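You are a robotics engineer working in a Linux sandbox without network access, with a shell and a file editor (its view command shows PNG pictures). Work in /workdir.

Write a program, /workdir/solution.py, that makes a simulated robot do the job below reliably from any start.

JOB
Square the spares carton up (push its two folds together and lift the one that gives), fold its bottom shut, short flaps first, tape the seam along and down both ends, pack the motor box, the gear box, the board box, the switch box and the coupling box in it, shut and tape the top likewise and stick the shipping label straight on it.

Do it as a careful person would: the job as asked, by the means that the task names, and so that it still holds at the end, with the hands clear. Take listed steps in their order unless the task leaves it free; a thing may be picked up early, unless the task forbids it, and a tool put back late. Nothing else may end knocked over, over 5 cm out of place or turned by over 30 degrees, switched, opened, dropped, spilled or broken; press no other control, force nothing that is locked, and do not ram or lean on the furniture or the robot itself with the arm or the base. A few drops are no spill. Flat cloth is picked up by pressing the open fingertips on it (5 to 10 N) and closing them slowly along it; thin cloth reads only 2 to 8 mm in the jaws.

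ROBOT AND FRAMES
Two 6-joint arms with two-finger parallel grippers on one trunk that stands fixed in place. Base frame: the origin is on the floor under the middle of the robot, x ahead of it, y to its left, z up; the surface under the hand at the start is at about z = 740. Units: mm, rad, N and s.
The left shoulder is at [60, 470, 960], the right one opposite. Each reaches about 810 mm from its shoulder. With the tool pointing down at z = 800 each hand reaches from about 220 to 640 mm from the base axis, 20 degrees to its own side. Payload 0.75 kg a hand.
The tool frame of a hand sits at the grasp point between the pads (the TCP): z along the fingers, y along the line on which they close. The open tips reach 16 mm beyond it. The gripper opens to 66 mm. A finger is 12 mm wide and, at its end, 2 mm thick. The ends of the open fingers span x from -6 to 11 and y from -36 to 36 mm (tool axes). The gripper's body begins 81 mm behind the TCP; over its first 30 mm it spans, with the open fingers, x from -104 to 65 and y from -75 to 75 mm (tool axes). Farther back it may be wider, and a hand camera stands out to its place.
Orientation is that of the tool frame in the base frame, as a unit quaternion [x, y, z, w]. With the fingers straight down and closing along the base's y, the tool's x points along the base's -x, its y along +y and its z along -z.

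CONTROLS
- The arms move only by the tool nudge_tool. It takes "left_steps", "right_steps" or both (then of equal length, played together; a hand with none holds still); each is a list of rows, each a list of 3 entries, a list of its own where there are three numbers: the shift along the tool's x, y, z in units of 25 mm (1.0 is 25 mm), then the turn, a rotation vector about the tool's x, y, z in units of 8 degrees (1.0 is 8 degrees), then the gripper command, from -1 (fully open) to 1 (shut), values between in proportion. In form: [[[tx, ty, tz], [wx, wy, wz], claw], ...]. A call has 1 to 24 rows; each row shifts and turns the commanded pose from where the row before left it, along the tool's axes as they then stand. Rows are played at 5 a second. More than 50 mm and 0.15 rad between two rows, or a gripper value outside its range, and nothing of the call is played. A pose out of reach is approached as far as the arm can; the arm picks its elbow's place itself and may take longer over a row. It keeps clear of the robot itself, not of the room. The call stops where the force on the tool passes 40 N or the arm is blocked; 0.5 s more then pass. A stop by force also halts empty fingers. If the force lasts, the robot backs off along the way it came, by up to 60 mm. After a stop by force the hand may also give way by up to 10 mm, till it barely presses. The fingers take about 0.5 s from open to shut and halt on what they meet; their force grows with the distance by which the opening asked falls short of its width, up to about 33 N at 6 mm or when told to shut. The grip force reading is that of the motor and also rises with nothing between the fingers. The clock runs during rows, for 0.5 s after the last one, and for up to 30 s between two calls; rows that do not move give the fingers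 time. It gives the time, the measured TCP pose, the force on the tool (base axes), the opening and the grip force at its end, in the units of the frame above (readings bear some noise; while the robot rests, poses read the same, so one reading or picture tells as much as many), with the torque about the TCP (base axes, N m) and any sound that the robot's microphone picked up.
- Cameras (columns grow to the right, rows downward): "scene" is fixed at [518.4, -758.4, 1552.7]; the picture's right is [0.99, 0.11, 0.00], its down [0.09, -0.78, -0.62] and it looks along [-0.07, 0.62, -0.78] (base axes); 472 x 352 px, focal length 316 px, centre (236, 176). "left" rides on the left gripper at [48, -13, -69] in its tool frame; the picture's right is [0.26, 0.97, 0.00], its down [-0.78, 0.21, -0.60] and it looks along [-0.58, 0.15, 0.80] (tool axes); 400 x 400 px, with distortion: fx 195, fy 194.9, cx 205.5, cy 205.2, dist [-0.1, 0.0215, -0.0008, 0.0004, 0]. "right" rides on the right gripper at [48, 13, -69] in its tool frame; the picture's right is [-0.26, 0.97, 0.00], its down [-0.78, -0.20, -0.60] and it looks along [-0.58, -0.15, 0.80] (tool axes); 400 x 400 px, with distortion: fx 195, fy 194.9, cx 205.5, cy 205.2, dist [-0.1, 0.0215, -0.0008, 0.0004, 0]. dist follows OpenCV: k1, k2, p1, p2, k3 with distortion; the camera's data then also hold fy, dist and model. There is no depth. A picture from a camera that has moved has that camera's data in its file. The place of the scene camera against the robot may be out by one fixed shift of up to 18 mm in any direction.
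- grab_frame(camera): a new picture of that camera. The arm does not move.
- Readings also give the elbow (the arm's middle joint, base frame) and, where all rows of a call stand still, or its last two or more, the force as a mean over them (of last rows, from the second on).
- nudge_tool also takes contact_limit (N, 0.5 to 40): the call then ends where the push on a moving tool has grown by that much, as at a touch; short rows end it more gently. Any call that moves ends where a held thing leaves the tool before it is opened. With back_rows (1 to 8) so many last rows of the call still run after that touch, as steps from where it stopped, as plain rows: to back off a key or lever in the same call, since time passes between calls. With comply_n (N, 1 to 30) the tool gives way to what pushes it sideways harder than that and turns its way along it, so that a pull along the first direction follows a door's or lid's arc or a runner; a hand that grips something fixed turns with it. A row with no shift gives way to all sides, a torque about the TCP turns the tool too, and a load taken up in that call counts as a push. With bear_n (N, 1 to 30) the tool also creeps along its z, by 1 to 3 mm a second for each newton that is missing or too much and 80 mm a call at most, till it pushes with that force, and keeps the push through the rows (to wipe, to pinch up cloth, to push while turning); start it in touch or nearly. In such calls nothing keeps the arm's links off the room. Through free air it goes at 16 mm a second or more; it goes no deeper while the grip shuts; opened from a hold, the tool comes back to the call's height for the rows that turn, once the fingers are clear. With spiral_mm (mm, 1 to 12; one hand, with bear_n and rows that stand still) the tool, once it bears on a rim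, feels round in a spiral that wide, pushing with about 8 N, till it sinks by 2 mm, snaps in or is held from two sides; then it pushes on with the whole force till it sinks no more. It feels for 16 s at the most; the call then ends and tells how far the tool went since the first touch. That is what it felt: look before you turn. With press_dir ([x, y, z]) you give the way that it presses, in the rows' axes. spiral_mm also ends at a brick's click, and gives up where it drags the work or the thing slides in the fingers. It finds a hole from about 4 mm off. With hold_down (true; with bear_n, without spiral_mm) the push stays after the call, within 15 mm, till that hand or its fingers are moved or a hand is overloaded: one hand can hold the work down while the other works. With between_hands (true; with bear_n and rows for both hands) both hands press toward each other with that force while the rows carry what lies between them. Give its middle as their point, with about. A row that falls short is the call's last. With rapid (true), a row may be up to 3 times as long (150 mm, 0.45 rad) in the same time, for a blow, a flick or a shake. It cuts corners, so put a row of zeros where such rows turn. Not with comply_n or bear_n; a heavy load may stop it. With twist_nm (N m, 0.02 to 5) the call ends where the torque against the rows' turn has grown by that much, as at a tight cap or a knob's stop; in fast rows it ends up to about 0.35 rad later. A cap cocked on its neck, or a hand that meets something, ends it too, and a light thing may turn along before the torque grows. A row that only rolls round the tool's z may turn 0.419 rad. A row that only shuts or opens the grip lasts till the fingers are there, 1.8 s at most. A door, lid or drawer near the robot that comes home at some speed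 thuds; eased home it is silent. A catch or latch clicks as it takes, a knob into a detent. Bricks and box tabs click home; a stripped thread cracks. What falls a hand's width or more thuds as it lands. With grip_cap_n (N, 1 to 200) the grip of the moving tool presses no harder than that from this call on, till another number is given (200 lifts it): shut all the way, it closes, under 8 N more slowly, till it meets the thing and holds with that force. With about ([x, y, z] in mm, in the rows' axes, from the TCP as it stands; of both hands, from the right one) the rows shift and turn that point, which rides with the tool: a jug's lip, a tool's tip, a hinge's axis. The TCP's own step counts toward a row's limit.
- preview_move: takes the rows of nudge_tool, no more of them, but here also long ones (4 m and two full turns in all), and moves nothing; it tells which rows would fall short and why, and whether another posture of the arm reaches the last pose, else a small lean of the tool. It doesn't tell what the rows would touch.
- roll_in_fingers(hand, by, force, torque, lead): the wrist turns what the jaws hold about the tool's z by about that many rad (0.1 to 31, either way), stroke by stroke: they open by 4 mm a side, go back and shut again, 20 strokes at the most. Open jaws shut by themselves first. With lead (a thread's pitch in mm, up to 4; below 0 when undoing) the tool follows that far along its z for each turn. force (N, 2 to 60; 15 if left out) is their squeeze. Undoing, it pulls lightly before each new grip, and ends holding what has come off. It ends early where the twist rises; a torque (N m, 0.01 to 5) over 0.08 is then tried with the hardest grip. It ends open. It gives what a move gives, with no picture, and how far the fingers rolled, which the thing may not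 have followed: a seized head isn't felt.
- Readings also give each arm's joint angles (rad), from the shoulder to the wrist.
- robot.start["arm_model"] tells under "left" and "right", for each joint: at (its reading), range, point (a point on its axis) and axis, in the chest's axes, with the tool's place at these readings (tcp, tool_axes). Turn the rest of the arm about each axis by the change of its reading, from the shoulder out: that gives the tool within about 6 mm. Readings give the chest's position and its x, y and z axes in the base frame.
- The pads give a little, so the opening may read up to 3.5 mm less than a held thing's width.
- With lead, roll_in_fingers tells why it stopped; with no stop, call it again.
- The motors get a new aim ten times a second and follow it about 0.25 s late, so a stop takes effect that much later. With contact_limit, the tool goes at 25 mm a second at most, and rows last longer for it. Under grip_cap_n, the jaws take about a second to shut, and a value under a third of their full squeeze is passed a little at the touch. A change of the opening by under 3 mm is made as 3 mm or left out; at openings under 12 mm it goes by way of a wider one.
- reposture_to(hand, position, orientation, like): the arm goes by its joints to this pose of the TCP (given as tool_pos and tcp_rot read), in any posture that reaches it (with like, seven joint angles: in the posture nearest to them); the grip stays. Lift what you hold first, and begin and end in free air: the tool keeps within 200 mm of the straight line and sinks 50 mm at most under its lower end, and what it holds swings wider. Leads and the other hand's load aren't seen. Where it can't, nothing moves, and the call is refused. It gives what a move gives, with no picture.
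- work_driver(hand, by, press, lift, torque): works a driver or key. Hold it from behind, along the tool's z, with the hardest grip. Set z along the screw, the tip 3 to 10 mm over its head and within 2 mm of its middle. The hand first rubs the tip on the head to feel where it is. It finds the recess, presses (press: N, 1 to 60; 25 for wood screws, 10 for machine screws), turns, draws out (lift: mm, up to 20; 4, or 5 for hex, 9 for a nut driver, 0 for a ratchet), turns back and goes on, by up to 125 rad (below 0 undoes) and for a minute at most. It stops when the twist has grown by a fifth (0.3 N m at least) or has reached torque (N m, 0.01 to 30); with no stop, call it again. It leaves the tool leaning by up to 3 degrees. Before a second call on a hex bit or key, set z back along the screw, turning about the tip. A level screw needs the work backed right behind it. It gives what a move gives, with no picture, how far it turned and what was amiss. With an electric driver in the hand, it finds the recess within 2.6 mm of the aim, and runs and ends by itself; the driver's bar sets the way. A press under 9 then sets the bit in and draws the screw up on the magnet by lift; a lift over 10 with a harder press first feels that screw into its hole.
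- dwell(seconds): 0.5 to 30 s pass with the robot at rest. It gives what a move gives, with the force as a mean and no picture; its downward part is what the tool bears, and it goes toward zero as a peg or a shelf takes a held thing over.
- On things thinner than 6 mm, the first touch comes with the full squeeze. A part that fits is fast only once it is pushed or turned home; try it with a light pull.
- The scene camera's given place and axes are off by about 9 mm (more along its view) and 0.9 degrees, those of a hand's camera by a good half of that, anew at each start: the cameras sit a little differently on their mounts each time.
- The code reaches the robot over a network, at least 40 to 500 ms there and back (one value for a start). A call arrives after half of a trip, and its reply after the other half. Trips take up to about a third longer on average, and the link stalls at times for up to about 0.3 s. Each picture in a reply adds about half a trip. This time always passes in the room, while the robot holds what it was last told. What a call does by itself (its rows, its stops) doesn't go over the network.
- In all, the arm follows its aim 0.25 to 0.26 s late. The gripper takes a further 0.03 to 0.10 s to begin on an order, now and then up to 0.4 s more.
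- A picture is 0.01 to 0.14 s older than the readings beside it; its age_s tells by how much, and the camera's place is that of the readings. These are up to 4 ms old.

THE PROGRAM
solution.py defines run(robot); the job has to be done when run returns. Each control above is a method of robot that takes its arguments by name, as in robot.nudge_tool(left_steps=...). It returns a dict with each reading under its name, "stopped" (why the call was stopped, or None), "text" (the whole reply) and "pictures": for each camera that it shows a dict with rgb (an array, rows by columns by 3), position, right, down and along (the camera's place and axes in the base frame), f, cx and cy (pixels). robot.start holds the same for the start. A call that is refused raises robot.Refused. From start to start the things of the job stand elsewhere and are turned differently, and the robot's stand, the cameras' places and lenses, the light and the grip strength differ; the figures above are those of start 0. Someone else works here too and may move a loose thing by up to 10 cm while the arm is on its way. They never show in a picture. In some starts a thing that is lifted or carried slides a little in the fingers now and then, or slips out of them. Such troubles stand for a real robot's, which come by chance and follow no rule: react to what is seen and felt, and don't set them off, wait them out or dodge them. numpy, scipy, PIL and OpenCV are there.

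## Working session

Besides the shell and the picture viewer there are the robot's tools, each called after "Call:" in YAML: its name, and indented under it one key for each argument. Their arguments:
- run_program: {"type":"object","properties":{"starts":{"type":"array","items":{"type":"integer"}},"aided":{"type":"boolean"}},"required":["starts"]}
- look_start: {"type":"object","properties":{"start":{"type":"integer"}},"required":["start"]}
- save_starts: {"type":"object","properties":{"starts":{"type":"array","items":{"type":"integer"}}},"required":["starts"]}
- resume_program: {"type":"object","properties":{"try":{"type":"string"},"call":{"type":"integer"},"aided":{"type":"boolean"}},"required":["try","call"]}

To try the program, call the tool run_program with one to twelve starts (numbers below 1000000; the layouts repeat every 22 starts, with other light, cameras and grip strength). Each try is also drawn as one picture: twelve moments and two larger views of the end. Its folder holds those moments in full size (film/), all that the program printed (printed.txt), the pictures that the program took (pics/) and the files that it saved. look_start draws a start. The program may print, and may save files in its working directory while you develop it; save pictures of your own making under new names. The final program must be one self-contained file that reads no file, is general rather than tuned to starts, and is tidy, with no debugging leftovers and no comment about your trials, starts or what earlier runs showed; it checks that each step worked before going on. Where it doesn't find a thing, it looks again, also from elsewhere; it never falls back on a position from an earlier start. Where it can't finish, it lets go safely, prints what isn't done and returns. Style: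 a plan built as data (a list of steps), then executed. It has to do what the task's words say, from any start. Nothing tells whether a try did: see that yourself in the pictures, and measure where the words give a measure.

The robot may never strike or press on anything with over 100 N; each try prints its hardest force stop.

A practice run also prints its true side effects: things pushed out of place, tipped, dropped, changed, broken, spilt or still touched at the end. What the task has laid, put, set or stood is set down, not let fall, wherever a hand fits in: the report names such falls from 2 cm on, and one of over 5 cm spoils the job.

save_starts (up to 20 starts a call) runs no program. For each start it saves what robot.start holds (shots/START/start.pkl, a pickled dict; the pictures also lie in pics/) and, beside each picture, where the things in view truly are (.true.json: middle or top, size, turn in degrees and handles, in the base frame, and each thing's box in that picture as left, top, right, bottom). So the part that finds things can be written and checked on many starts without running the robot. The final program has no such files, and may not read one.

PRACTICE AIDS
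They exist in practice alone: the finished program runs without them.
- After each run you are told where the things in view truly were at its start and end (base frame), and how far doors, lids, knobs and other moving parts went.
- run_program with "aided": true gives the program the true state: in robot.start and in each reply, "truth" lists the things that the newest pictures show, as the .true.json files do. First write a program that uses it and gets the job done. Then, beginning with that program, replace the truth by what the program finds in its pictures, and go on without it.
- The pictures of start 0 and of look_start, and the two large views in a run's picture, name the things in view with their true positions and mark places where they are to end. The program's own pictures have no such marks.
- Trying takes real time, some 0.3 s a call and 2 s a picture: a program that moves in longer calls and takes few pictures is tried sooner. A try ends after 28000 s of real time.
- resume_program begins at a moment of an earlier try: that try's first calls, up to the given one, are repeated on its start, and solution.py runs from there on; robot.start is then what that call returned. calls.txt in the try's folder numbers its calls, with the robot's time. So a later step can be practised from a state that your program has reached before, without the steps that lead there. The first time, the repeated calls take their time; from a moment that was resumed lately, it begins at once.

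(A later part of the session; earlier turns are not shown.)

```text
truly, parts that move: spares carton left bottom flap turns from 90 (shut) to 0 (open) degrees: 0 at the start, -4.5 to 100.9 on the way, 89.7 at the end; spares carton front bottom flap turns from 90 (shut) to 0 (open) degrees: 0 at the start, -8 to 90.3 on the way, 90 at the end; spares carton left wall turns from 90 (shut) to 0 (open) degrees: 2 at the start, 2 to 130.3 on the way, 87.7 at the end; spares carton back bottom flap turns from 90 (shut) to 0 (open) degrees: 0 at the start, -8.9 to 90.3 on the way, 90 at the end; spares carton left top flap turns from 90 (shut) to 0 (open) degrees: 0 at the start, -0.1 to 95.9 on the way, 89.8 at the end; spares carton back wall turns from 90 (shut) to 0 (open) degrees: 178 at the start, 49.7 to 178 on the way, 92.3 at the end; spares carton front top flap turns from 90 (shut) to 0 (open) degrees: 0 at the start, -7.7 to 90.3 on the way, 90 at the end; spares carton back top flap turns from 90 (shut) to 0 (open) degrees: 0 at the start, -8.1 to 90.3 on the way, 90.1 at the end
done

start 96: the program ran to its end; ended at 1325 s after 751 calls; force stops 0; side effects: none; picture: runs/118_start96/film.png
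truly, at the start (base frame, mm): motor box middle [395.0, 42.0, 763.0], turned -91.0 degrees; spares carton inside top [445.0, -175.0, 828.0], turned -90.0 degrees; gear box middle [403.0, 156.0, 756.0], turned 93.0 degrees; board box middle [524.0, 37.0, 751.0], turned -29.0 degrees; switch box middle [547.0, 206.0, 753.0], turned -90.0 degrees; coupling box middle [425.0, 240.0, 755.0], turned 100.0 degrees; shipping label middle [645.0, 125.0, 815.0], turned -90.0 degrees; spares carton left bottom flap middle [400.0, -140.0, 749.0], turned to 0.0 degrees (shut 90.0, open 0.0); spares carton front bottom flap middle [396.0, -175.0, 742.0], turned to 0.0 degrees (shut 90.0, open 0.0); spares carton left wall middle [490.0, -140.0, 749.0], turned to 2.0 degrees (shut 90.0, open 0.0); spares carton back bottom flap middle [396.0, -345.0, 752.0], turned to 0.0 degrees (shut 90.0, open 0.0); spares carton right bottom flap middle [400.0, -380.0, 745.0], turned to -0.0 degrees (shut 90.0, open 0.0); spares carton back wall middle [490.0, -345.0, 752.0], turned to 178.0 degrees (shut 90.0, open 0.0); spares carton left top flap middle [580.0, -140.0, 749.0], turned to 0.0 degrees (shut 90.0, open 0.0); label feeder middle [671.0, 125.0, 777.0], turned -90.0 degrees; spares carton front top flap middle [584.0, -175.0, 742.0], turned to 0.0 degrees (shut 90.0, open 0.0)
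truly, at the end (base frame, mm): spares carton middle [521.0, -151.0, 792.0], turned -56.0 degrees; shipping label middle [480.0, -174.0, 845.0], turned -145.0 degrees
truly, parts that move: spares carton left bottom flap turns from 90 (shut) to 0 (open) degrees: 0 at the start, -0.4 to 105.6 on the way, 89.7 at the end; spares carton front bottom flap turns from 90 (shut) to 0 (open) degrees: 0 at the start, -7.7 to 90.3 on the way, 90 at the end; spares carton left wall turns from 90 (shut) to 0 (open) degrees: 2 at the start, 2 to 128.5 on the way, 87.7 at the end; spares carton back bottom flap turns from 90 (shut) to 0 (open) degrees: 0 at the start, -8.2 to 90.3 on the way, 90 at the end; spares carton right bottom flap turns from 90 (shut) to 0 (open) degrees: -0 at the start, -0.1 to 112.6 on the way, 89.8 at the end; spares carton back wall turns from 90 (shut) to 0 (open) degrees: 178 at the start, 51.5 to 178 on the way, 92.3 at the end; spares carton left top flap turns from 90 (shut) to 0 (open) degrees: 0 at the start, -0.3 to 96 on the way, 89.9 at the end; spares carton front top flap turns from 90 (shut) to 0 (open) degrees: 0 at the start, -8.2 to 90.3 on the way, 90.2 at the end
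done

start 97: the program ran to its end; ended at 1544 s after 710 calls; force stops 0; side effects: none; picture: runs/118_start97/film.png
truly, at the start (base frame, mm): spares carton middle [455.0, -124.0, 742.0], turned -100.0 degrees; motor box middle [369.0, 158.0, 763.0], turned -108.0 degrees; spares carton inside top [411.0, -116.0, 828.0], turned -100.0 degrees; gear box middle [421.0, 263.0, 756.0], turned -109.0 degrees; board box middle [497.0, 68.0, 751.0], turned 72.0 degrees; switch box middle [581.0, 239.0, 753.0], turned -16.0 degrees; coupling box middle [586.0, 47.0, 755.0], turned -153.0 degrees; shipping label middle [704.0, 175.0, 815.0], turned -102.0 degrees; spares carton front bottom flap middle [362.0, -107.0, 742.0], turned to 0.0 degrees (shut 90.0, open 0.0); spares carton left bottom flap middle [372.0, -73.0, 749.0], turned to 0.0 degrees (shut 90.0, open 0.0); spares carton left wall middle [461.0, -89.0, 749.0], turned to 2.0 degrees (shut 90.0, open 0.0); spares carton back bottom flap middle [333.0, -274.0, 752.0], turned to 0.0 degrees (shut 90.0, open 0.0); spares carton back wall middle [425.0, -291.0, 752.0], turned to 178.0 degrees (shut 90.0, open 0.0); spares carton left top flap middle [550.0, -105.0, 749.0], turned to 0.0 degrees (shut 90.0, open 0.0); spares carton front top flap middle [547.0, -140.0, 742.0], turned to 0.0 degrees (shut 90.0, open 0.0); spares carton back top flap middle [517.0, -307.0, 752.0], turned to 0.0 degrees (shut 90.0, open 0.0)
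truly, at the end (base frame, mm): spares carton middle [510.0, -120.0, 792.0], turned -52.0 degrees; shipping label middle [407.0, -198.0, 845.0], turned -141.0 degrees
truly, parts that move: spares carton front bottom flap turns from 90 (shut) to 0 (open) degrees: 0 at the start, -8.1 to 90.3 on the way, 90 at the end; spares carton left bottom flap turns from 90 (shut) to 0 (open) degrees: 0 at the start, -1.7 to 95.5 on the way, 89.7 at the end; spares carton left wall turns from 90 (shut) to 0 (open) degrees: 2 at the start, 2 to 128.4 on the way, 87.8 at the end; spares carton back bottom flap turns from 90 (shut) to 0 (open) degrees: 0 at the start, -8.3 to 90.3 on the way, 90 at the end; spares carton back wall turns from 90 (shut) to 0 (open) degrees: 178 at the start, 51.6 to 178 on the way, 92.2 at the end; spares carton left top flap turns from 90 (shut) to 0 (open) degrees: 0 at the start, -1.5 to 96.4 on the way, 89.8 at the end; spares carton front top flap turns from 90 (shut) to 0 (open) degrees: 0 at the start, -7.9 to 90.3 on the way, 90 at the end; spares carton back top flap turns from 90 (shut) to 0 (open) degrees: 0 at the start, -7 to 90.3 on the way, 90.1 at the end
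trouble in "clear the boxes off the work place": the switch box was not where it had been
done

start 98: the program ran to its end; ended at 909 s after 449 calls; force stops 3, the hardest at 46 N; side effects: none; picture: runs/118_start98/film.png
truly, at the start (base frame, mm): motor box middle [339.0, -98.0, 763.0], turned -179.0 degrees; spares carton inside top [396.0, -348.0, 828.0], turned -88.0 degrees; gear box middle [313.0, 3.0, 756.0], turned -173.0 degrees; board box middle [432.0, 84.0, 751.0], turned -177.0 degrees; switch box middle [493.0, -148.0, 753.0], turned 160.0 degrees; coupling box middle [488.0, -22.0, 755.0], turned 150.0 degrees; shipping label middle [652.0, -105.0, 815.0], turned -96.0 degrees; spares carton back bottom flap middle [353.0, -519.0, 752.0], turned to 0.0 degrees (shut 90.0, open 0.0); spares carton front bottom flap middle [347.0, -350.0, 742.0], turned to 0.0 degrees (shut 90.0, open 0.0); spares carton left bottom flap middle [350.0, -314.0, 749.0], turned to 0.0 degrees (shut 90.0, open 0.0); spares carton back wall middle [447.0, -516.0, 752.0], turned to 178.0 degrees (shut 90.0, open 0.0); spares carton left wall middle [439.0, -311.0, 749.0], turned to 2.0 degrees (shut 90.0, open 0.0); spares carton back top flap middle [541.0, -513.0, 752.0], turned to 0.0 degrees (shut 90.0, open 0.0); spares carton front top flap middle [535.0, -343.0, 742.0], turned to 0.0 degrees (shut 90.0, open 0.0); spares carton left top flap middle [529.0, -308.0, 749.0], turned to 0.0 degrees (shut 90.0, open 0.0)
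truly, at the end (base frame, mm): spares carton middle [366.0, -239.0, 876.0], turned -51.0 degrees; motor box middle [321.0, -915.0, 763.0], turned 120.0 degrees; spares carton inside top [433.0, -184.0, 921.0], turned -51.0 degrees; gear box middle [415.0, -885.0, 756.0], turned 130.0 degrees; board box middle [413.0, -988.0, 751.0], turned 124.0 degrees; switch box middle [519.0, -870.0, 753.0], turned 138.0 degrees; coupling box middle [294.0, -1036.0, 755.0], turned 112.0 degrees; shipping label middle [652.0, -105.0, 815.0], turned -96.0 degrees
truly, parts that move: spares carton back bottom flap turns from 90 (shut) to 0 (open) degrees: 0 at the start, -10 to 90.3 on the way, 90.1 at the end; spares carton front bottom flap turns from 90 (shut) to 0 (open) degrees: 0 at the start, -8.5 to 90.3 on the way, 90 at the end; spares carton left bottom flap turns from 90 (shut) to 0 (open) degrees: 0 at the start, -1.5 to 100.2 on the way, 89.8 at the end; spares carton back wall turns from 90 (shut) to 0 (open) degrees: 178 at the start, 51.1 to 178 on the way, 89.2 at the end; spares carton left wall turns from 90 (shut) to 0 (open) degrees: 2 at the start, 2 to 128.9 on the way, 90.8 at the end; spares carton back top flap turns from 90 (shut) to 0 (open) degrees: 0 at the start, -0.8 to 2.4 on the way, 1.1 at the end; spares carton front top flap turns from 90 (shut) to 0 (open) degrees: 0 at the start, -3.4 to 3 on the way, 0.7 at the end; spares carton left top flap turns from 90 (shut) to 0 (open) degrees: 0 at the start, -0.7 to 0 on the way, -0.6 at the end
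trouble in "put the tape gun back": stopped in row 18 (right hand): the held thing left the tool; the commanded pose is now the measured one
trouble in "put the tape gun back": the tape gun is not to be seen
trouble in "put the tape gun back": the tape gun is not to be seen
trouble in "turn the carton over": stopped in row 2 (right hand): the force on the tool passed its limit at 44 N (the readings are from after the stop); the commanded pose is now the measured one
trouble in "turn the carton over": stopped in row 2 (right hand): the force on the tool passed its limit at 46 N (the readings are from after the stop); the commanded pose is now the measured one
trouble in "turn the carton over": stopped in row 24 (right hand): the force on the tool passed its limit at 40 N (the readings are from after the stop); the commanded pose is now the measured one
not done: put the tape gun back; turn the carton over; spread the long flaps; pack the motor box; pack the gear box; pack the board box; pack the switch box; pack the coupling box; fold the top shut; tape the top; check the tape on the top; lay the label on; press the label down

start 99: the program ran to its end; ended at 1626 s after 706 calls; force stops 0; side effects: none; picture: runs/118_start99/film.png
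truly, at the start (base frame, mm): motor box middle [314.0, 25.0, 763.0], turned -97.0 degrees; spares carton inside top [403.0, -206.0, 828.0], turned -108.0 degrees; gear box middle [526.0, 237.0, 756.0], turned -41.0 degrees; board box middle [392.0, 4.0, 751.0], turned 88.0 degrees; switch box middle [401.0, 190.0, 753.0], turned 117.0 degrees; coupling box middle [587.0, -53.0, 755.0], turned -171.0 degrees; shipping label middle [632.0, 85.0, 815.0], turned -98.0 degrees; spares carton left bottom flap middle [370.0, -159.0, 749.0], turned to 0.0 degrees (shut 90.0, open 0.0); spares carton front bottom flap middle [356.0, -191.0, 742.0], turned to 0.0 degrees (shut 90.0, open 0.0); spares carton left wall middle [456.0, -186.0, 749.0], turned to 2.0 degrees (shut 90.0, open 0.0); spares carton back bottom flap middle [305.0, -353.0, 752.0], turned to 0.0 degrees (shut 90.0, open 0.0); spares carton back wall middle [394.0, -382.0, 752.0], turned to 178.0 degrees (shut 90.0, open 0.0); spares carton left top flap middle [542.0, -213.0, 749.0], turned to 0.0 degrees (shut 90.0, open 0.0); spares carton front top flap middle [535.0, -248.0, 742.0], turned to 0.0 degrees (shut 90.0, open 0.0); spares carton right bottom flap middle [298.0, -388.0, 745.0], turned to -0.0 degrees (shut 90.0, open 0.0); spares carton right wall middle [383.0, -415.0, 745.0], turned to 2.0 degrees (shut 90.0, open 0.0)
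truly, at the end (base frame, mm): spares carton middle [511.0, -159.0, 792.0], turned -58.0 degrees; shipping label middle [473.0, -178.0, 845.0], turned -149.0 degrees; red tape gun middle [465.0, -637.0, 769.0], turned 19.0 degrees
truly, parts that move: spares carton left bottom flap turns from 90 (shut) to 0 (open) degrees: 0 at the start, -3.9 to 99.6 on the way, 89.7 at the end; spares carton front bottom flap turns from 90 (shut) to 0 (open) degrees: 0 at the start, -7.1 to 90.3 on the way, 90 at the end; spares carton left wall turns from 90 (shut) to 0 (open) degrees: 2 at the start, 2 to 130 on the way, 88.3 at the end; spares carton back bottom flap turns from 90 (shut) to 0 (open) degrees: 0 at the start, -13.7 to 90.4 on the way, 90 at the end; spares carton back wall turns from 90 (shut) to 0 (open) degrees: 178 at the start, 50 to 178 on the way, 91.7 at the end; spares carton left top flap turns from 90 (shut) to 0 (open) degrees: 0 at the start, -1.3 to 91.5 on the way, 89.8 at the end; spares carton front top flap turns from 90 (shut) to 0 (open) degrees: 0 at the start, -8.5 to 90.3 on the way, 90.1 at the end; spares carton right bottom flap turns from 90 (shut) to 0 (open) degrees: -0 at the start, -0.5 to 113.3 on the way, 89.8 at the end
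done

start 100: the program ran to its end; ended at 422 s after 216 calls; force stops 0; side effects: none; picture: runs/118_start100/film.png
truly, at the start (base frame, mm): motor box middle [422.0, 10.0, 763.0], turned 102.0 degrees; spares carton inside top [437.0, -392.0, 828.0], turned -70.0 degrees; gear box middle [318.0, -182.0, 756.0], turned 165.0 degrees; board box middle [559.0, -172.0, 751.0], turned -40.0 degrees; switch box middle [353.0, 148.0, 753.0], turned -114.0 degrees; coupling box middle [430.0, -146.0, 755.0], turned -5.0 degrees; shipping label middle [542.0, -45.0, 815.0], turned -78.0 degrees; spares carton left bottom flap middle [382.0, -375.0, 749.0], turned to 0.0 degrees (shut 90.0, open 0.0); spares carton front bottom flap middle [391.0, -409.0, 742.0], turned to 0.0 degrees (shut 90.0, open 0.0); spares carton left wall middle [467.0, -343.0, 749.0], turned to 2.0 degrees (shut 90.0, open 0.0); spares carton left top flap middle [551.0, -312.0, 749.0], turned to 0.0 degrees (shut 90.0, open 0.0); spares carton back bottom flap middle [450.0, -568.0, 752.0], turned to 0.0 degrees (shut 90.0, open 0.0); spares carton front top flap middle [567.0, -344.0, 742.0], turned to 0.0 degrees (shut 90.0, open 0.0); spares carton back wall middle [538.0, -536.0, 752.0], turned to 178.0 degrees (shut 90.0, open 0.0); spares carton right bottom flap middle [466.0, -600.0, 745.0], turned to -0.0 degrees (shut 90.0, open 0.0)
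truly, at the end (base frame, mm): spares carton middle [227.0, -181.0, 872.0], turned -95.0 degrees; motor box middle [369.0, -961.0, 763.0], turned -147.0 degrees; spares carton inside top [312.0, -188.0, 919.0], turned -95.0 degrees; gear box middle [306.0, -903.0, 756.0], turned 121.0 degrees; board box middle [309.0, -631.0, 751.0], turned -32.0 degrees; switch box middle [537.0, -891.0, 753.0], turned 139.0 degrees; coupling box middle [431.0, -873.0, 755.0], turned -46.0 degrees; shipping label middle [542.0, -45.0, 815.0], turned -78.0 degrees; spares carton right bottom flap middle [307.0, -269.0, 922.0], turned to 89.0 degrees (shut 90.0, open 0.0); spares carton right wall middle [303.0, -312.0, 874.0], turned to 87.7 degrees (shut 90.0, open 0.0); spares carton back bottom flap middle [363.0, -198.0, 953.0], turned to 51.3 degrees (shut 90.0, open 0.0); spares carton front bottom flap middle [219.0, -180.0, 965.0], turned to -6.6 degrees (shut 90.0, open 0.0); spares carton back wall middle [399.0, -201.0, 877.0], turned to 92.3 degrees (shut 90.0, open 0.0); spares carton right top flap middle [305.0, -312.0, 784.0], turned to 0.0 degrees (shut 90.0, open 0.0); spares carton left bottom flap middle [316.0, -112.0, 924.0], turned to 85.7 degrees (shut 90.0, open 0.0); spares carton back top flap middle [403.0, -201.0, 783.0], turned to -1.7 degrees (shut 90.0, open 0.0)
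truly, parts that move: spares carton left bottom flap turns from 90 (shut) to 0 (open) degrees: 0 at the start, 0 to 99.7 on the way, 85.7 at the end; spares carton front bottom flap turns from 90 (shut) to 0 (open) degrees: 0 at the start, -7.8 to 0 on the way, -6.6 at the end; spares carton left wall turns from 90 (shut) to 0 (open) degrees: 2 at the start, 2 to 130.4 on the way, 87.7 at the end; spares carton left top flap turns from 90 (shut) to 0 (open) degrees: 0 at the start, 0 to 0 on the way, 0 at the end; spares carton back bottom flap turns from 90 (shut) to 0 (open) degrees: 0 at the start, -8.6 to 90.3 on the way, 51.3 at the end; spares carton front top flap turns from 90 (shut) to 0 (open) degrees: 0 at the start, -3.2 to 2.3 on the way, 1.4 at the end; spares carton back wall turns from 90 (shut) to 0 (open) degrees: 178 at the start, 49.6 to 178 on the way, 92.3 at the end; spares carton right bottom flap turns from 90 (shut) to 0 (open) degrees: -0 at the start, -0 to 115.2 on the way, 89 at the end
trouble in "fold the bottom shut": stopped in row 7 (right hand): the held thing left the tool; the commanded pose is now the measured one
not done: fold the bottom shut; tape the bottom; put the tape gun back; check the tape on the bottom; choose a site for packing; turn the carton over; spread the long flaps; pack the motor box; pack the gear box; pack the board box; pack the switch box; pack the coupling box; fold the top shut; tape the top; check the tape on the top; lay the label on; press the label down

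start 101: the program ran to its end; ended at 1303 s after 716 calls; force stops 1, the hardest at 40 N; side effects: none; picture: runs/118_start101/film.png
truly, at the start (base frame, mm): spares carton middle [426.0, -266.0, 742.0], turned -86.0 degrees; motor box middle [311.0, -57.0, 763.0], turned -80.0 degrees; spares carton inside top [382.0, -269.0, 828.0], turned -86.0 degrees; gear box middle [350.0, 102.0, 756.0], turned 150.0 degrees; board box middle [392.0, -36.0, 751.0], turned 97.0 degrees; switch box middle [497.0, -91.0, 753.0], turned -25.0 degrees; coupling box middle [499.0, 162.0, 755.0], turned -72.0 degrees; shipping label middle [582.0, 36.0, 815.0], turned -86.0 degrees; spares carton left bottom flap middle [334.0, -237.0, 749.0], turned to 0.0 degrees (shut 90.0, open 0.0); spares carton front bottom flap middle [332.0, -273.0, 742.0], turned to 0.0 degrees (shut 90.0, open 0.0); spares carton left wall middle [424.0, -231.0, 749.0], turned to 2.0 degrees (shut 90.0, open 0.0); spares carton back bottom flap middle [344.0, -442.0, 752.0], turned to 0.0 degrees (shut 90.0, open 0.0); spares carton back wall middle [437.0, -436.0, 752.0], turned to 178.0 degrees (shut 90.0, open 0.0); spares carton left top flap middle [513.0, -226.0, 749.0], turned to 0.0 degrees (shut 90.0, open 0.0); spares carton front top flap middle [520.0, -260.0, 742.0], turned to 0.0 degrees (shut 90.0, open 0.0); spares carton back top flap middle [531.0, -430.0, 752.0], turned to 0.0 degrees (shut 90.0, open 0.0)
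truly, at the end (base frame, mm): spares carton middle [524.0, -144.0, 792.0], turned -54.0 degrees; shipping label middle [415.0, -219.0, 845.0], turned -145.0 degrees; red tape gun middle [419.0, -696.0, 769.0], turned 12.0 degrees
truly, parts that move: spares carton left bottom flap turns from 90 (shut) to 0 (open) degrees: 0 at the start, -0.5 to 102 on the way, 89.7 at the end; spares carton front bottom flap turns from 90 (shut) to 0 (open) degrees: 0 at the start, -7.5 to 90.3 on the way, 90 at the end; spares carton left wall turns from 90 (shut) to 0 (open) degrees: 2 at the start, 2 to 130.1 on the way, 87.7 at the end; spares carton back bottom flap turns from 90 (shut) to 0 (open) degrees: 0 at the start, -8.4 to 90.3 on the way, 90 at the end; spares carton back wall turns from 90 (shut) to 0 (open) degrees: 178 at the start, 49.9 to 178 on the way, 92.3 at the end; spares carton left top flap turns from 90 (shut) to 0 (open) degrees: 0 at the start, -1 to 95.5 on the way, 89.8 at the end; spares carton front top flap turns from 90 (shut) to 0 (open) degrees: 0 at the start, -8.3 to 90.3 on the way, 90 at the end; spares carton back top flap turns from 90 (shut) to 0 (open) degrees: 0 at the start, -7.5 to 90.3 on the way, 90.1 at the end
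done

start 102: the program ran to its end; ended at 182 s after 104 calls; force stops 0; side effects: none; picture: runs/118_start102/film.png
truly, at the start (base frame, mm): spares carton middle [414.0, -289.0, 742.0], turned -78.0 degrees; motor box middle [402.0, 13.0, 763.0], turned -177.0 degrees; spares carton inside top [370.0, -298.0, 828.0], turned -78.0 degrees; gear box middle [377.0, 154.0, 756.0], turned 53.0 degrees; board box middle [502.0, -97.0, 751.0], turned 133.0 degrees; switch box middle [488.0, 154.0, 753.0], turned -109.0 degrees; coupling box middle [595.0, -191.0, 755.0], turned -19.0 degrees; shipping label middle [599.0, 60.0, 815.0], turned -103.0 degrees; spares carton left wall middle [407.0, -255.0, 749.0], turned to 2.0 degrees (shut 90.0, open 0.0); spares carton back wall middle [449.0, -455.0, 752.0], turned to 178.0 degrees (shut 90.0, open 0.0); spares carton front top flap middle [506.0, -269.0, 742.0], turned to 0.0 degrees (shut 90.0, open 0.0); spares carton left top flap middle [495.0, -236.0, 749.0], turned to 0.0 degrees (shut 90.0, open 0.0); spares carton front bottom flap middle [322.0, -308.0, 742.0], turned to 0.0 degrees (shut 90.0, open 0.0); spares carton left bottom flap middle [319.0, -273.0, 749.0], turned to 0.0 degrees (shut 90.0, open 0.0); spares carton back top flap middle [541.0, -436.0, 752.0], turned to 0.0 degrees (shut 90.0, open 0.0); spares carton back bottom flap middle [357.0, -475.0, 752.0], turned to 0.0 degrees (shut 90.0, open 0.0)
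truly, at the end (base frame, mm): spares carton middle [414.0, -289.0, 742.0], turned -78.0 degrees; motor box middle [402.0, 13.0, 763.0], turned -177.0 degrees; spares carton inside top [370.0, -298.0, 828.0], turned -78.0 degrees; gear box middle [377.0, 154.0, 756.0], turned 53.0 degrees; board box middle [502.0, -97.0, 751.0], turned 133.0 degrees; switch box middle [488.0, 154.0, 753.0], turned -109.0 degrees; coupling box middle [595.0, -191.0, 755.0], turned -19.0 degrees; shipping label middle [599.0, 60.0, 815.0], turned -103.0 degrees; spares carton back bottom flap middle [357.0, -475.0, 752.0], turned to 0.0 degrees (shut 90.0, open 0.0); spares carton back wall middle [449.0, -455.0, 752.0], turned to 178.0 degrees (shut 90.0, open 0.0); spares carton back top flap middle [541.0, -436.0, 752.0], turned to 0.0 degrees (shut 90.0, open 0.0); spares carton front bottom flap middle [322.0, -308.0, 742.0], turned to 0.0 degrees (shut 90.0, open 0.0); spares carton left bottom flap middle [319.0, -273.0, 749.0], turned to 0.0 degrees (shut 90.0, open 0.0); spares carton left wall middle [407.0, -255.0, 749.0], turned to 2.0 degrees (shut 90.0, open 0.0); spares carton front top flap middle [506.0, -269.0, 742.0], turned to 0.0 degrees (shut 90.0, open 0.0); spares carton left top flap middle [495.0, -236.0, 749.0], turned to 0.0 degrees (shut 90.0, open 0.0)
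truly, parts that move: spares carton left wall turns from 90 (shut) to 0 (open) degrees: 2 at the start, 2 to 2 on the way, 2 at the end; spares carton back wall turns from 90 (shut) to 0 (open) degrees: 178 at the start, 178 to 178 on the way, 178 at the end; spares carton front top flap turns from 90 (shut) to 0 (open) degrees: 0 at the start, 0 to 0 on the way, 0 at the end; spares carton left top flap turns from 90 (shut) to 0 (open) degrees: 0 at the start, 0 to 0 on the way, 0 at the end; spares carton front bottom flap turns from 90 (shut) to 0 (open) degrees: 0 at the start, 0 to 0 on the way, 0 at the end; spares carton left bottom flap turns from 90 (shut) to 0 (open) degrees: 0 at the start, 0 to 0 on the way, 0 at the end; spares carton back top flap turns from 90 (shut) to 0 (open) degrees: 0 at the start, 0 to 0 on the way, 0 at the end; spares carton back bottom flap turns from 90 (shut) to 0 (open) degrees: 0 at the start, 0 to 0 on the way, 0 at the end
trouble in "find the things on the table": not found: feeder
trouble in "find the things on the table": not found: switch box
trouble in "find the things on the table": not found: feeder, switch box
not done: find the things on the table; clear the boxes off the work place; choose a site for the open tube; square the carton and stand it up; spread the long flaps; fold the bottom shut; tape the bottom; put the tape gun back; check the tape on the bottom; choose a site for packing; turn the carton over; pack the motor box; pack the gear box; pack the board box; pack the switch box; pack the coupling box; fold the top shut; tape the top; check the tape on the top; lay the label on; press the label down

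start 103: the program ran to its end; ended at 1372 s after 725 calls; force stops 0; side effects: none; picture: runs/118_start103/film.png
truly, at the start (base frame, mm): spares carton middle [361.0, -123.0, 742.0], turned -69.0 degrees; motor box middle [486.0, 218.0, 763.0], turned -83.0 degrees; spares carton inside top [320.0, -139.0, 828.0], turned -69.0 degrees; gear box middle [387.0, 188.0, 756.0], turned -2.0 degrees; board box middle [570.0, -48.0, 751.0], turned -55.0 degrees; switch box middle [481.0, 101.0, 753.0], turned 37.0 degrees; coupling box middle [348.0, 74.0, 755.0], turned -76.0 degrees; shipping label middle [608.0, 135.0, 815.0], turned -68.0 degrees; spares carton left bottom flap middle [265.0, -122.0, 749.0], turned to 0.0 degrees (shut 90.0, open 0.0); spares carton front bottom flap middle [274.0, -157.0, 742.0], turned to 0.0 degrees (shut 90.0, open 0.0); spares carton left wall middle [349.0, -90.0, 749.0], turned to 2.0 degrees (shut 90.0, open 0.0); spares carton left top flap middle [433.0, -58.0, 749.0], turned to 0.0 degrees (shut 90.0, open 0.0); spares carton back bottom flap middle [334.0, -315.0, 752.0], turned to 0.0 degrees (shut 90.0, open 0.0); spares carton back wall middle [422.0, -282.0, 752.0], turned to 178.0 degrees (shut 90.0, open 0.0); spares carton front top flap middle [449.0, -90.0, 742.0], turned to 0.0 degrees (shut 90.0, open 0.0); spares carton back top flap middle [509.0, -249.0, 752.0], turned to 0.0 degrees (shut 90.0, open 0.0)
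truly, at the end (base frame, mm): spares carton middle [530.0, -162.0, 792.0], turned -58.0 degrees; shipping label middle [422.0, -230.0, 845.0], turned -145.0 degrees
truly, parts that move: spares carton left bottom flap turns from 90 (shut) to 0 (open) degrees: 0 at the start, 0 to 97.9 on the way, 89.7 at the end; spares carton front bottom flap turns from 90 (shut) to 0 (open) degrees: 0 at the start, -7.6 to 90.3 on the way, 90 at the end; spares carton left wall turns from 90 (shut) to 0 (open) degrees: 2 at the start, 2 to 129.9 on the way, 88 at the end; spares carton left top flap turns from 90 (shut) to 0 (open) degrees: 0 at the start, -0.6 to 96.2 on the way, 89.8 at the end; spares carton back bottom flap turns from 90 (shut) to 0 (open) degrees: 0 at the start, -9.1 to 90.7 on the way, 90 at the end; spares carton back wall turns from 90 (shut) to 0 (open) degrees: 178 at the start, 50.1 to 178 on the way, 92 at the end; spares carton front top flap turns from 90 (shut) to 0 (open) degrees: 0 at the start, -8.1 to 90.3 on the way, 90 at the end; spares carton back top flap turns from 90 (shut) to 0 (open) degrees: 0 at the start, -7.8 to 90.3 on the way, 90.1 at the end
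trouble in "pack the coupling box": the coupling box has been moved
done
```

```bash
cd /workdir; cat src/e_survey.py; tail -22 runs/118_start100/calls.txt; ls runs/118_start102/pics | grep png | tr '\n' ' '; ls runs/118_start98/pics | grep png | tail -42 | tr '\n' ' '; grep -n "^3[3-7]" runs/118_start98/calls.txt | awk 'NR>2' | cut -c1-90 | head -50
```

```text
# ------------------------------------------------------------------ survey

CELL = 5.0
GRID = np.stack(np.meshgrid(np.arange(150, 900, CELL), np.arange(-1200, 700, CELL),
                            indexing='ij'), axis=-1)


def top_view(views, colour, height):
    """Map of how much a colour is seen at each GRID cell, at a height over the table."""
    total, weight = np.zeros(GRID.shape[:2]), np.full(GRID.shape[:2], 0.02)
    for view in views:
        rays = vec(*GRID[0, 0], TABLE + height) - view.pose[0]
        lens = np.array([[view.focal, 0, view.middle[0]], [0, view.focal, view.middle[1]],
                         [0, 0, 1]])
        warp = lens @ view.pose[1].T @ np.column_stack([(0, CELL, 0), (CELL, 0, 0), rays])
        shown, seen = (cv2.warpPerspective(image.astype(np.float32), warp, GRID.shape[1::-1],
                                           flags=cv2.INTER_LINEAR | cv2.WARP_INVERSE_MAP)
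                       for image in (view.hidden == 0, view.colour(colour)))
        x, y = GRID[:, :1, 0] - view.pose[0][0], GRID[:1, :, 1] - view.pose[0][1]
        distance = np.sqrt(x * x + y * y + rays[2] ** 2)
        ahead = view.pose[1][0, 2] * x + view.pose[1][1, 2] * y + view.pose[1][2, 2] * rays[2] > 0
        trust = np.maximum(-rays[2] / distance - 0.25, 0) * 500 / distance * (shown > 0.99) * ahead
        total += trust * seen
        weight += trust
    return total / weight


def smooth(chart, width):
    return cv2.GaussianBlur(chart, (0, 0), width / CELL / 3)


def peak(chart):
    index = np.unravel_index(chart.argmax(), chart.shape)
    return GRID[index], chart[index]


def cells_near(blocks, distance):
    """Mask of the cells within a distance of the blocks' footprints."""
    mask = np.ones(GRID.shape[:2], np.uint8)
    for points in corners(blocks):
        cells = np.rint((points[:, :2] - GRID[0, 0]) / CELL).astype(np.int32)
        cv2.fillConvexPoly(mask, cv2.convexHull(cells[:, ::-1].copy()), 0)
    return cv2.distanceTransform(mask, cv2.DIST_L2, 5) * CELL <= distance


def cell_value(chart, points):
    index = (np.asarray(points)[..., :2] - GRID[0, 0]) / CELL
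    return map_coordinates(chart, np.moveaxis(np.atleast_2d(index), -1, 0), float, 1)


def largest_patch(mask):
    _, labels, stats, _ = cv2.connectedComponentsWithStats(mask.astype(np.uint8))
    return labels == 1 + stats[1:, cv2.CC_STAT_AREA].argmax() if mask.any() else mask


def table_depth(bare):
    """How far each cell lies inside the table's edge (below 0: outside it)."""
    patch = cv2.morphologyEx((bare > 0.55).astype(np.uint8), cv2.MORPH_OPEN, np.ones((8, 8)))
    if patch.sum() * CELL ** 2 < 1e5:
        raise Failed('the table is not in view')
    top = np.zeros(patch.shape, np.uint8)
    cv2.fillConvexPoly(top, cv2.convexHull(cv2.findNonZero(patch)), 1)
    return (cv2.distanceTransform(top, cv2.DIST_L2, 5)
            - cv2.distanceTransform(1 - top, cv2.DIST_L2, 5)) * CELL


def best_views(views, point, count):
    """The views that show a point unhidden, from nearest and from most steeply above."""
    def merit(view):
        ray = view.pose[0] - point
        around = view.project(point + 35 * np.array([heading(a) for a in range(0, 360, 45)]))
        shown = (view.sample(view.hidden, around, 1) == 0).mean()
        return shown ** 3 * view.focal * ray[2] / (ray @ ray)
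    return [view for view in sorted(views, key=merit, reverse=True)[:count] if merit(view) > 0.03]


def find_flat_carton(views):
    within_reach = (GRID[..., 0] < 720) & (GRID[..., 1] > -850)
    patch = largest_patch((top_view(views, 'card', 10) > 0.5) & within_reach)
    if patch.sum() * CELL ** 2 < 2e4:
        raise Failed('no flat carton in view')
    guess = np.r_[GRID[patch].mean(0) + (0, WIDTH / 2), 90]
    match = locate(flat_carton, guess, (45, 45, 18), [Sight.of(view, 'card') for view in views])
    if not match.good(0.4, 40):
        raise Failed('the flat carton does not show clearly')
    return match.values


def find_gun(views, allowed):
    """The lying tape gun's x, y and yaw, or None."""
    red = top_view(views, 'red', 50) * allowed
    ring = smooth(top_view(views, 'tape', 50), 130)
    hub, strength = peak(smooth(red, 60) * ring)
    views = best_views(views, vec(*hub, TABLE + 50), 2)
    if strength < 0.03 or not views:
        return None
    yaw = max(range(0, 360, 5), key=lambda a: cell_value(
        red, [hub - heading(a + 10)[:2] * r for r in range(80, 190, 10)]).sum())
    guess = np.r_[hub - (yawed(yaw) @ ROLL)[:2], yaw]
    return locate_in_any(lambda v: gun_red_parts(gun_lying(*v)), guess, (10, 10, 6),
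                         [Sight.of(view, 'red') for view in views], 0.5, 30)


def label_sight(view, point):
    """The label at a point is white, and brighter than any sheen on its feeder."""
    around = view.project(point + 25 * np.array([heading(a) for a in range(0, 360, 30)]))
    brightness = view.light / np.percentile(view.sample(view.light, around, 255), 80)
    inside = cv2.morphologyEx(view.colour('white') * ramp(brightness, 0.62, 0.78).astype(np.float32),
                              cv2.MORPH_CLOSE, np.ones((3, 3)))
    return Sight(view, inside, 1 - inside)


def find_label(views, allowed):
    """The label's x, y and yaw on its feeder, or None."""
    white, dark = (top_view(views, colour, height) * allowed
                   for colour, height in (('white', FEEDER_SIZE[2]), ('dark', 65)))
    rough, strength = peak(smooth(white, 70) * smooth(dark, 150))
    centre = peak(smooth(white, 100) * (np.linalg.norm(GRID - rough, axis=2) < 40))[0]
    point = vec(*centre, TABLE + FEEDER_SIZE[2])
    sights = [label_sight(view, point) for view in best_views(views, point, 2)]
    if strength < 0.03 or not sights:
        return None
    return locate_in_any(lambda v: [corners(label_block(*v))], np.r_[centre, 0], (12, 12, 20),
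                         sights, 0.5, 22)


def find_leaflet(views, bare, depth):
    """A block round the leaflet that stands at the back of the table, in a list."""
    white = (smooth(top_view(views, 'white', 0), 90) > 0.3) & (bare < 0.15)
    white &= (GRID[..., 0] > 550) & (depth > 100).any(0)
    patch = largest_patch(cv2.morphologyEx(white.astype(np.uint8), cv2.MORPH_OPEN, np.ones((9, 9))))
    if patch.sum() * CELL ** 2 < 1.5e4:
        return []
    centre, size, angle = cv2.minAreaRect(GRID[patch].astype(np.float32))
    return [box_block(size + (270,), *centre, angle)]


def box_sight(view, colour):
    """A box shows by its colour, and by the pale print that this colour surrounds."""
    other = np.max([view.colour(name) for name in ('table', 'card', 'blue', 'yellow', 'green', 'red')
                    if name != colour], axis=0)
    own, printed = view.colour(colour), np.full(other.shape, colour == 'white', np.uint8)
    patches = cv2.dilate((own > 0.5).astype(np.uint8), np.ones((3, 3)))
    for patch in cv2.findContours(patches, cv2.RETR_EXTERNAL, cv2.CHAIN_APPROX_SIMPLE)[0]:
        cv2.fillConvexPoly(printed, cv2.convexHull(patch), 1)
    inside = np.maximum(own, view.colour('pale') * (1 - other) * printed)
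    inside = cv2.morphologyEx(inside, cv2.MORPH_CLOSE, np.ones((5, 5)))
    return Sight(view, inside, 1 - inside)


def find_box(name, views, allowed, sizes):
    """The block of a box that lies with one of the sizes, the likeliest first; or None."""
    colour, height = BOXES[name][0], sizes[0][2]
    chart = top_view(views, colour, height * 0.8)
    chart = smooth(chart * allowed, 40) - 0.7 * smooth(chart, 150)
    chart *= ramp(smooth(top_view(views, 'table', height / 2), 25), 0.7, 0.1)
    chart *= ramp(smooth(top_view(views, 'table', 0), 200), 0, 0.35)
    for _ in range(5):
        centre, strength = peak(chart)
        near = best_views(views, vec(*centre, TABLE + height), 2)
        if strength < 0.12 or not near:
            return None
        sights, found = [box_sight(view, colour) for view in near], []
        for size in sizes:
            match = locate(lambda v: [corners(box_block(size, *v))], np.r_[centre, 0, TABLE],
                           (9, 9, 60, 2), sights)
            if abs(match.values[3] - TABLE) < 14 and (match.good(0.55, 18) or match.good(0.4, 55)):
                merit = match.agreeing / match.total - abs(match.values[3] - TABLE) / 60
                found.append((merit + 0.15 * (size is sizes[0]), box_block(size, *match.values[:3])))
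        if found:
            return max(found, key=lambda f: f[0])[1]
        chart[np.linalg.norm(GRID - centre, axis=2) < 45] = 0
    return None
195 369.1 s nudge_tool
196 370.9 s nudge_tool
197 371.0 s grab_frame
198 372.9 s nudge_tool
199 377.3 s nudge_tool
200 378.9 s nudge_tool
201 381.3 s nudge_tool
202 384.4 s nudge_tool
203 390.2 s nudge_tool
204 395.6 s nudge_tool
205 398.2 s nudge_tool
206 400.3 s nudge_tool
207 400.4 s grab_frame
208 406.1 s nudge_tool
209 407.7 s nudge_tool
210 410.3 s nudge_tool
211 411.3 s nudge_tool
212 413.9 s nudge_tool
213 414.7 s reposture_to
214 418.0 s nudge_tool
215 418.8 s reposture_to
216 421.6 s nudge_tool
000_left.png 000_right.png 000_scene.png 006_scene.png 009_left.png 011_left.png 014_left.png 016_left.png 019_left.png 024_right.png 027_right.png 029_right.png 032_right.png 034_right.png 037_scene.png 038_scene.png 040_right.png 043_right.png 045_right.png 049_left.png 051_left.png 055_right.png 058_right.png 060_right.png 064_left.png 067_left.png 069_scene.png 071_right.png 074_right.png 076_right.png 080_left.png 082_left.png 086_right.png 088_right.png 090_right.png 094_left.png 096_left.png 099_scene.png 101_right.png 103_right.png 106_right.png 109_left.png 112_left.png 115_right.png 118_right.png 120_right.png 124_left.png 126_left.png 227_scene.png 231_scene.png 238_scene.png 251_scene.png 254_scene.png 262_scene.png 263_scene.png 267_scene.png 285_scene.png 297_scene.png 318_scene.png 319_left.png 320_right.png 321_scene.png 323_right.png 329_right.png 335_right.png 343_right.png 355_right.png 362_right.png 370_right.png 378_right.png 387_right.png 394_right.png 409_right.png 414_right.png 416_right.png 417_scene.png 419_right.png 420_scene.png 422_right.png 424_right.png 425_scene.png 427_right.png 428_scene.png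 430_scene.png 431_scene.png 434_left.png 437_right.png 439_scene.png 458_scene.png 478_scene.png 35:35 63.7 s grab_frame
36:36 66.0 s nudge_tool
37:37 66.2 s grab_frame
330:330 657.1 s nudge_tool
331:331 658.3 s nudge_tool
332:332 659.5 s nudge_tool
333:333 661.1 s nudge_tool
334:334 665.6 s nudge_tool
335:335 667.0 s nudge_tool
336:336 667.3 s grab_frame
337:337 668.8 s nudge_tool
338:338 670.0 s nudge_tool
339:339 671.1 s nudge_tool
340:340 672.4 s nudge_tool
341:341 674.0 s nudge_tool
342:342 675.2 s nudge_tool
343:343 679.0 s nudge_tool
344:344 680.4 s nudge_tool
345:345 680.6 s grab_frame
346:346 682.6 s nudge_tool
347:347 683.8 s nudge_tool
348:348 685.4 s nudge_tool
349:349 689.1 s nudge_tool
350:350 690.5 s nudge_tool
351:351 694.5 s nudge_tool
352:352 694.7 s grab_frame
353:353 696.1 s nudge_tool
354:354 697.3 s nudge_tool
355:355 698.4 s nudge_tool
356:356 699.6 s nudge_tool
357:357 701.1 s nudge_tool
358:358 703.5 s nudge_tool
359:359 704.9 s nudge_tool
360:360 710.5 s nudge_tool
361:361 711.9 s nudge_tool
362:362 715.7 s nudge_tool
363:363 717.2 s nudge_tool
364:364 718.2 s reposture_to
365:365 721.8 s nudge_tool
366:366 722.1 s grab_frame
367:367 727.2 s nudge_tool
368:368 728.4 s nudge_tool
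369:369 729.4 s reposture_to
370:370 732.5 s nudge_tool
371:371 732.8 s grab_frame
372:372 735.3 s nudge_tool
373:373 735.6 s grab_frame
374:374 735.9 s grab_frame
375:375 737.9 s nudge_tool
376:376 738.2 s grab_frame
```

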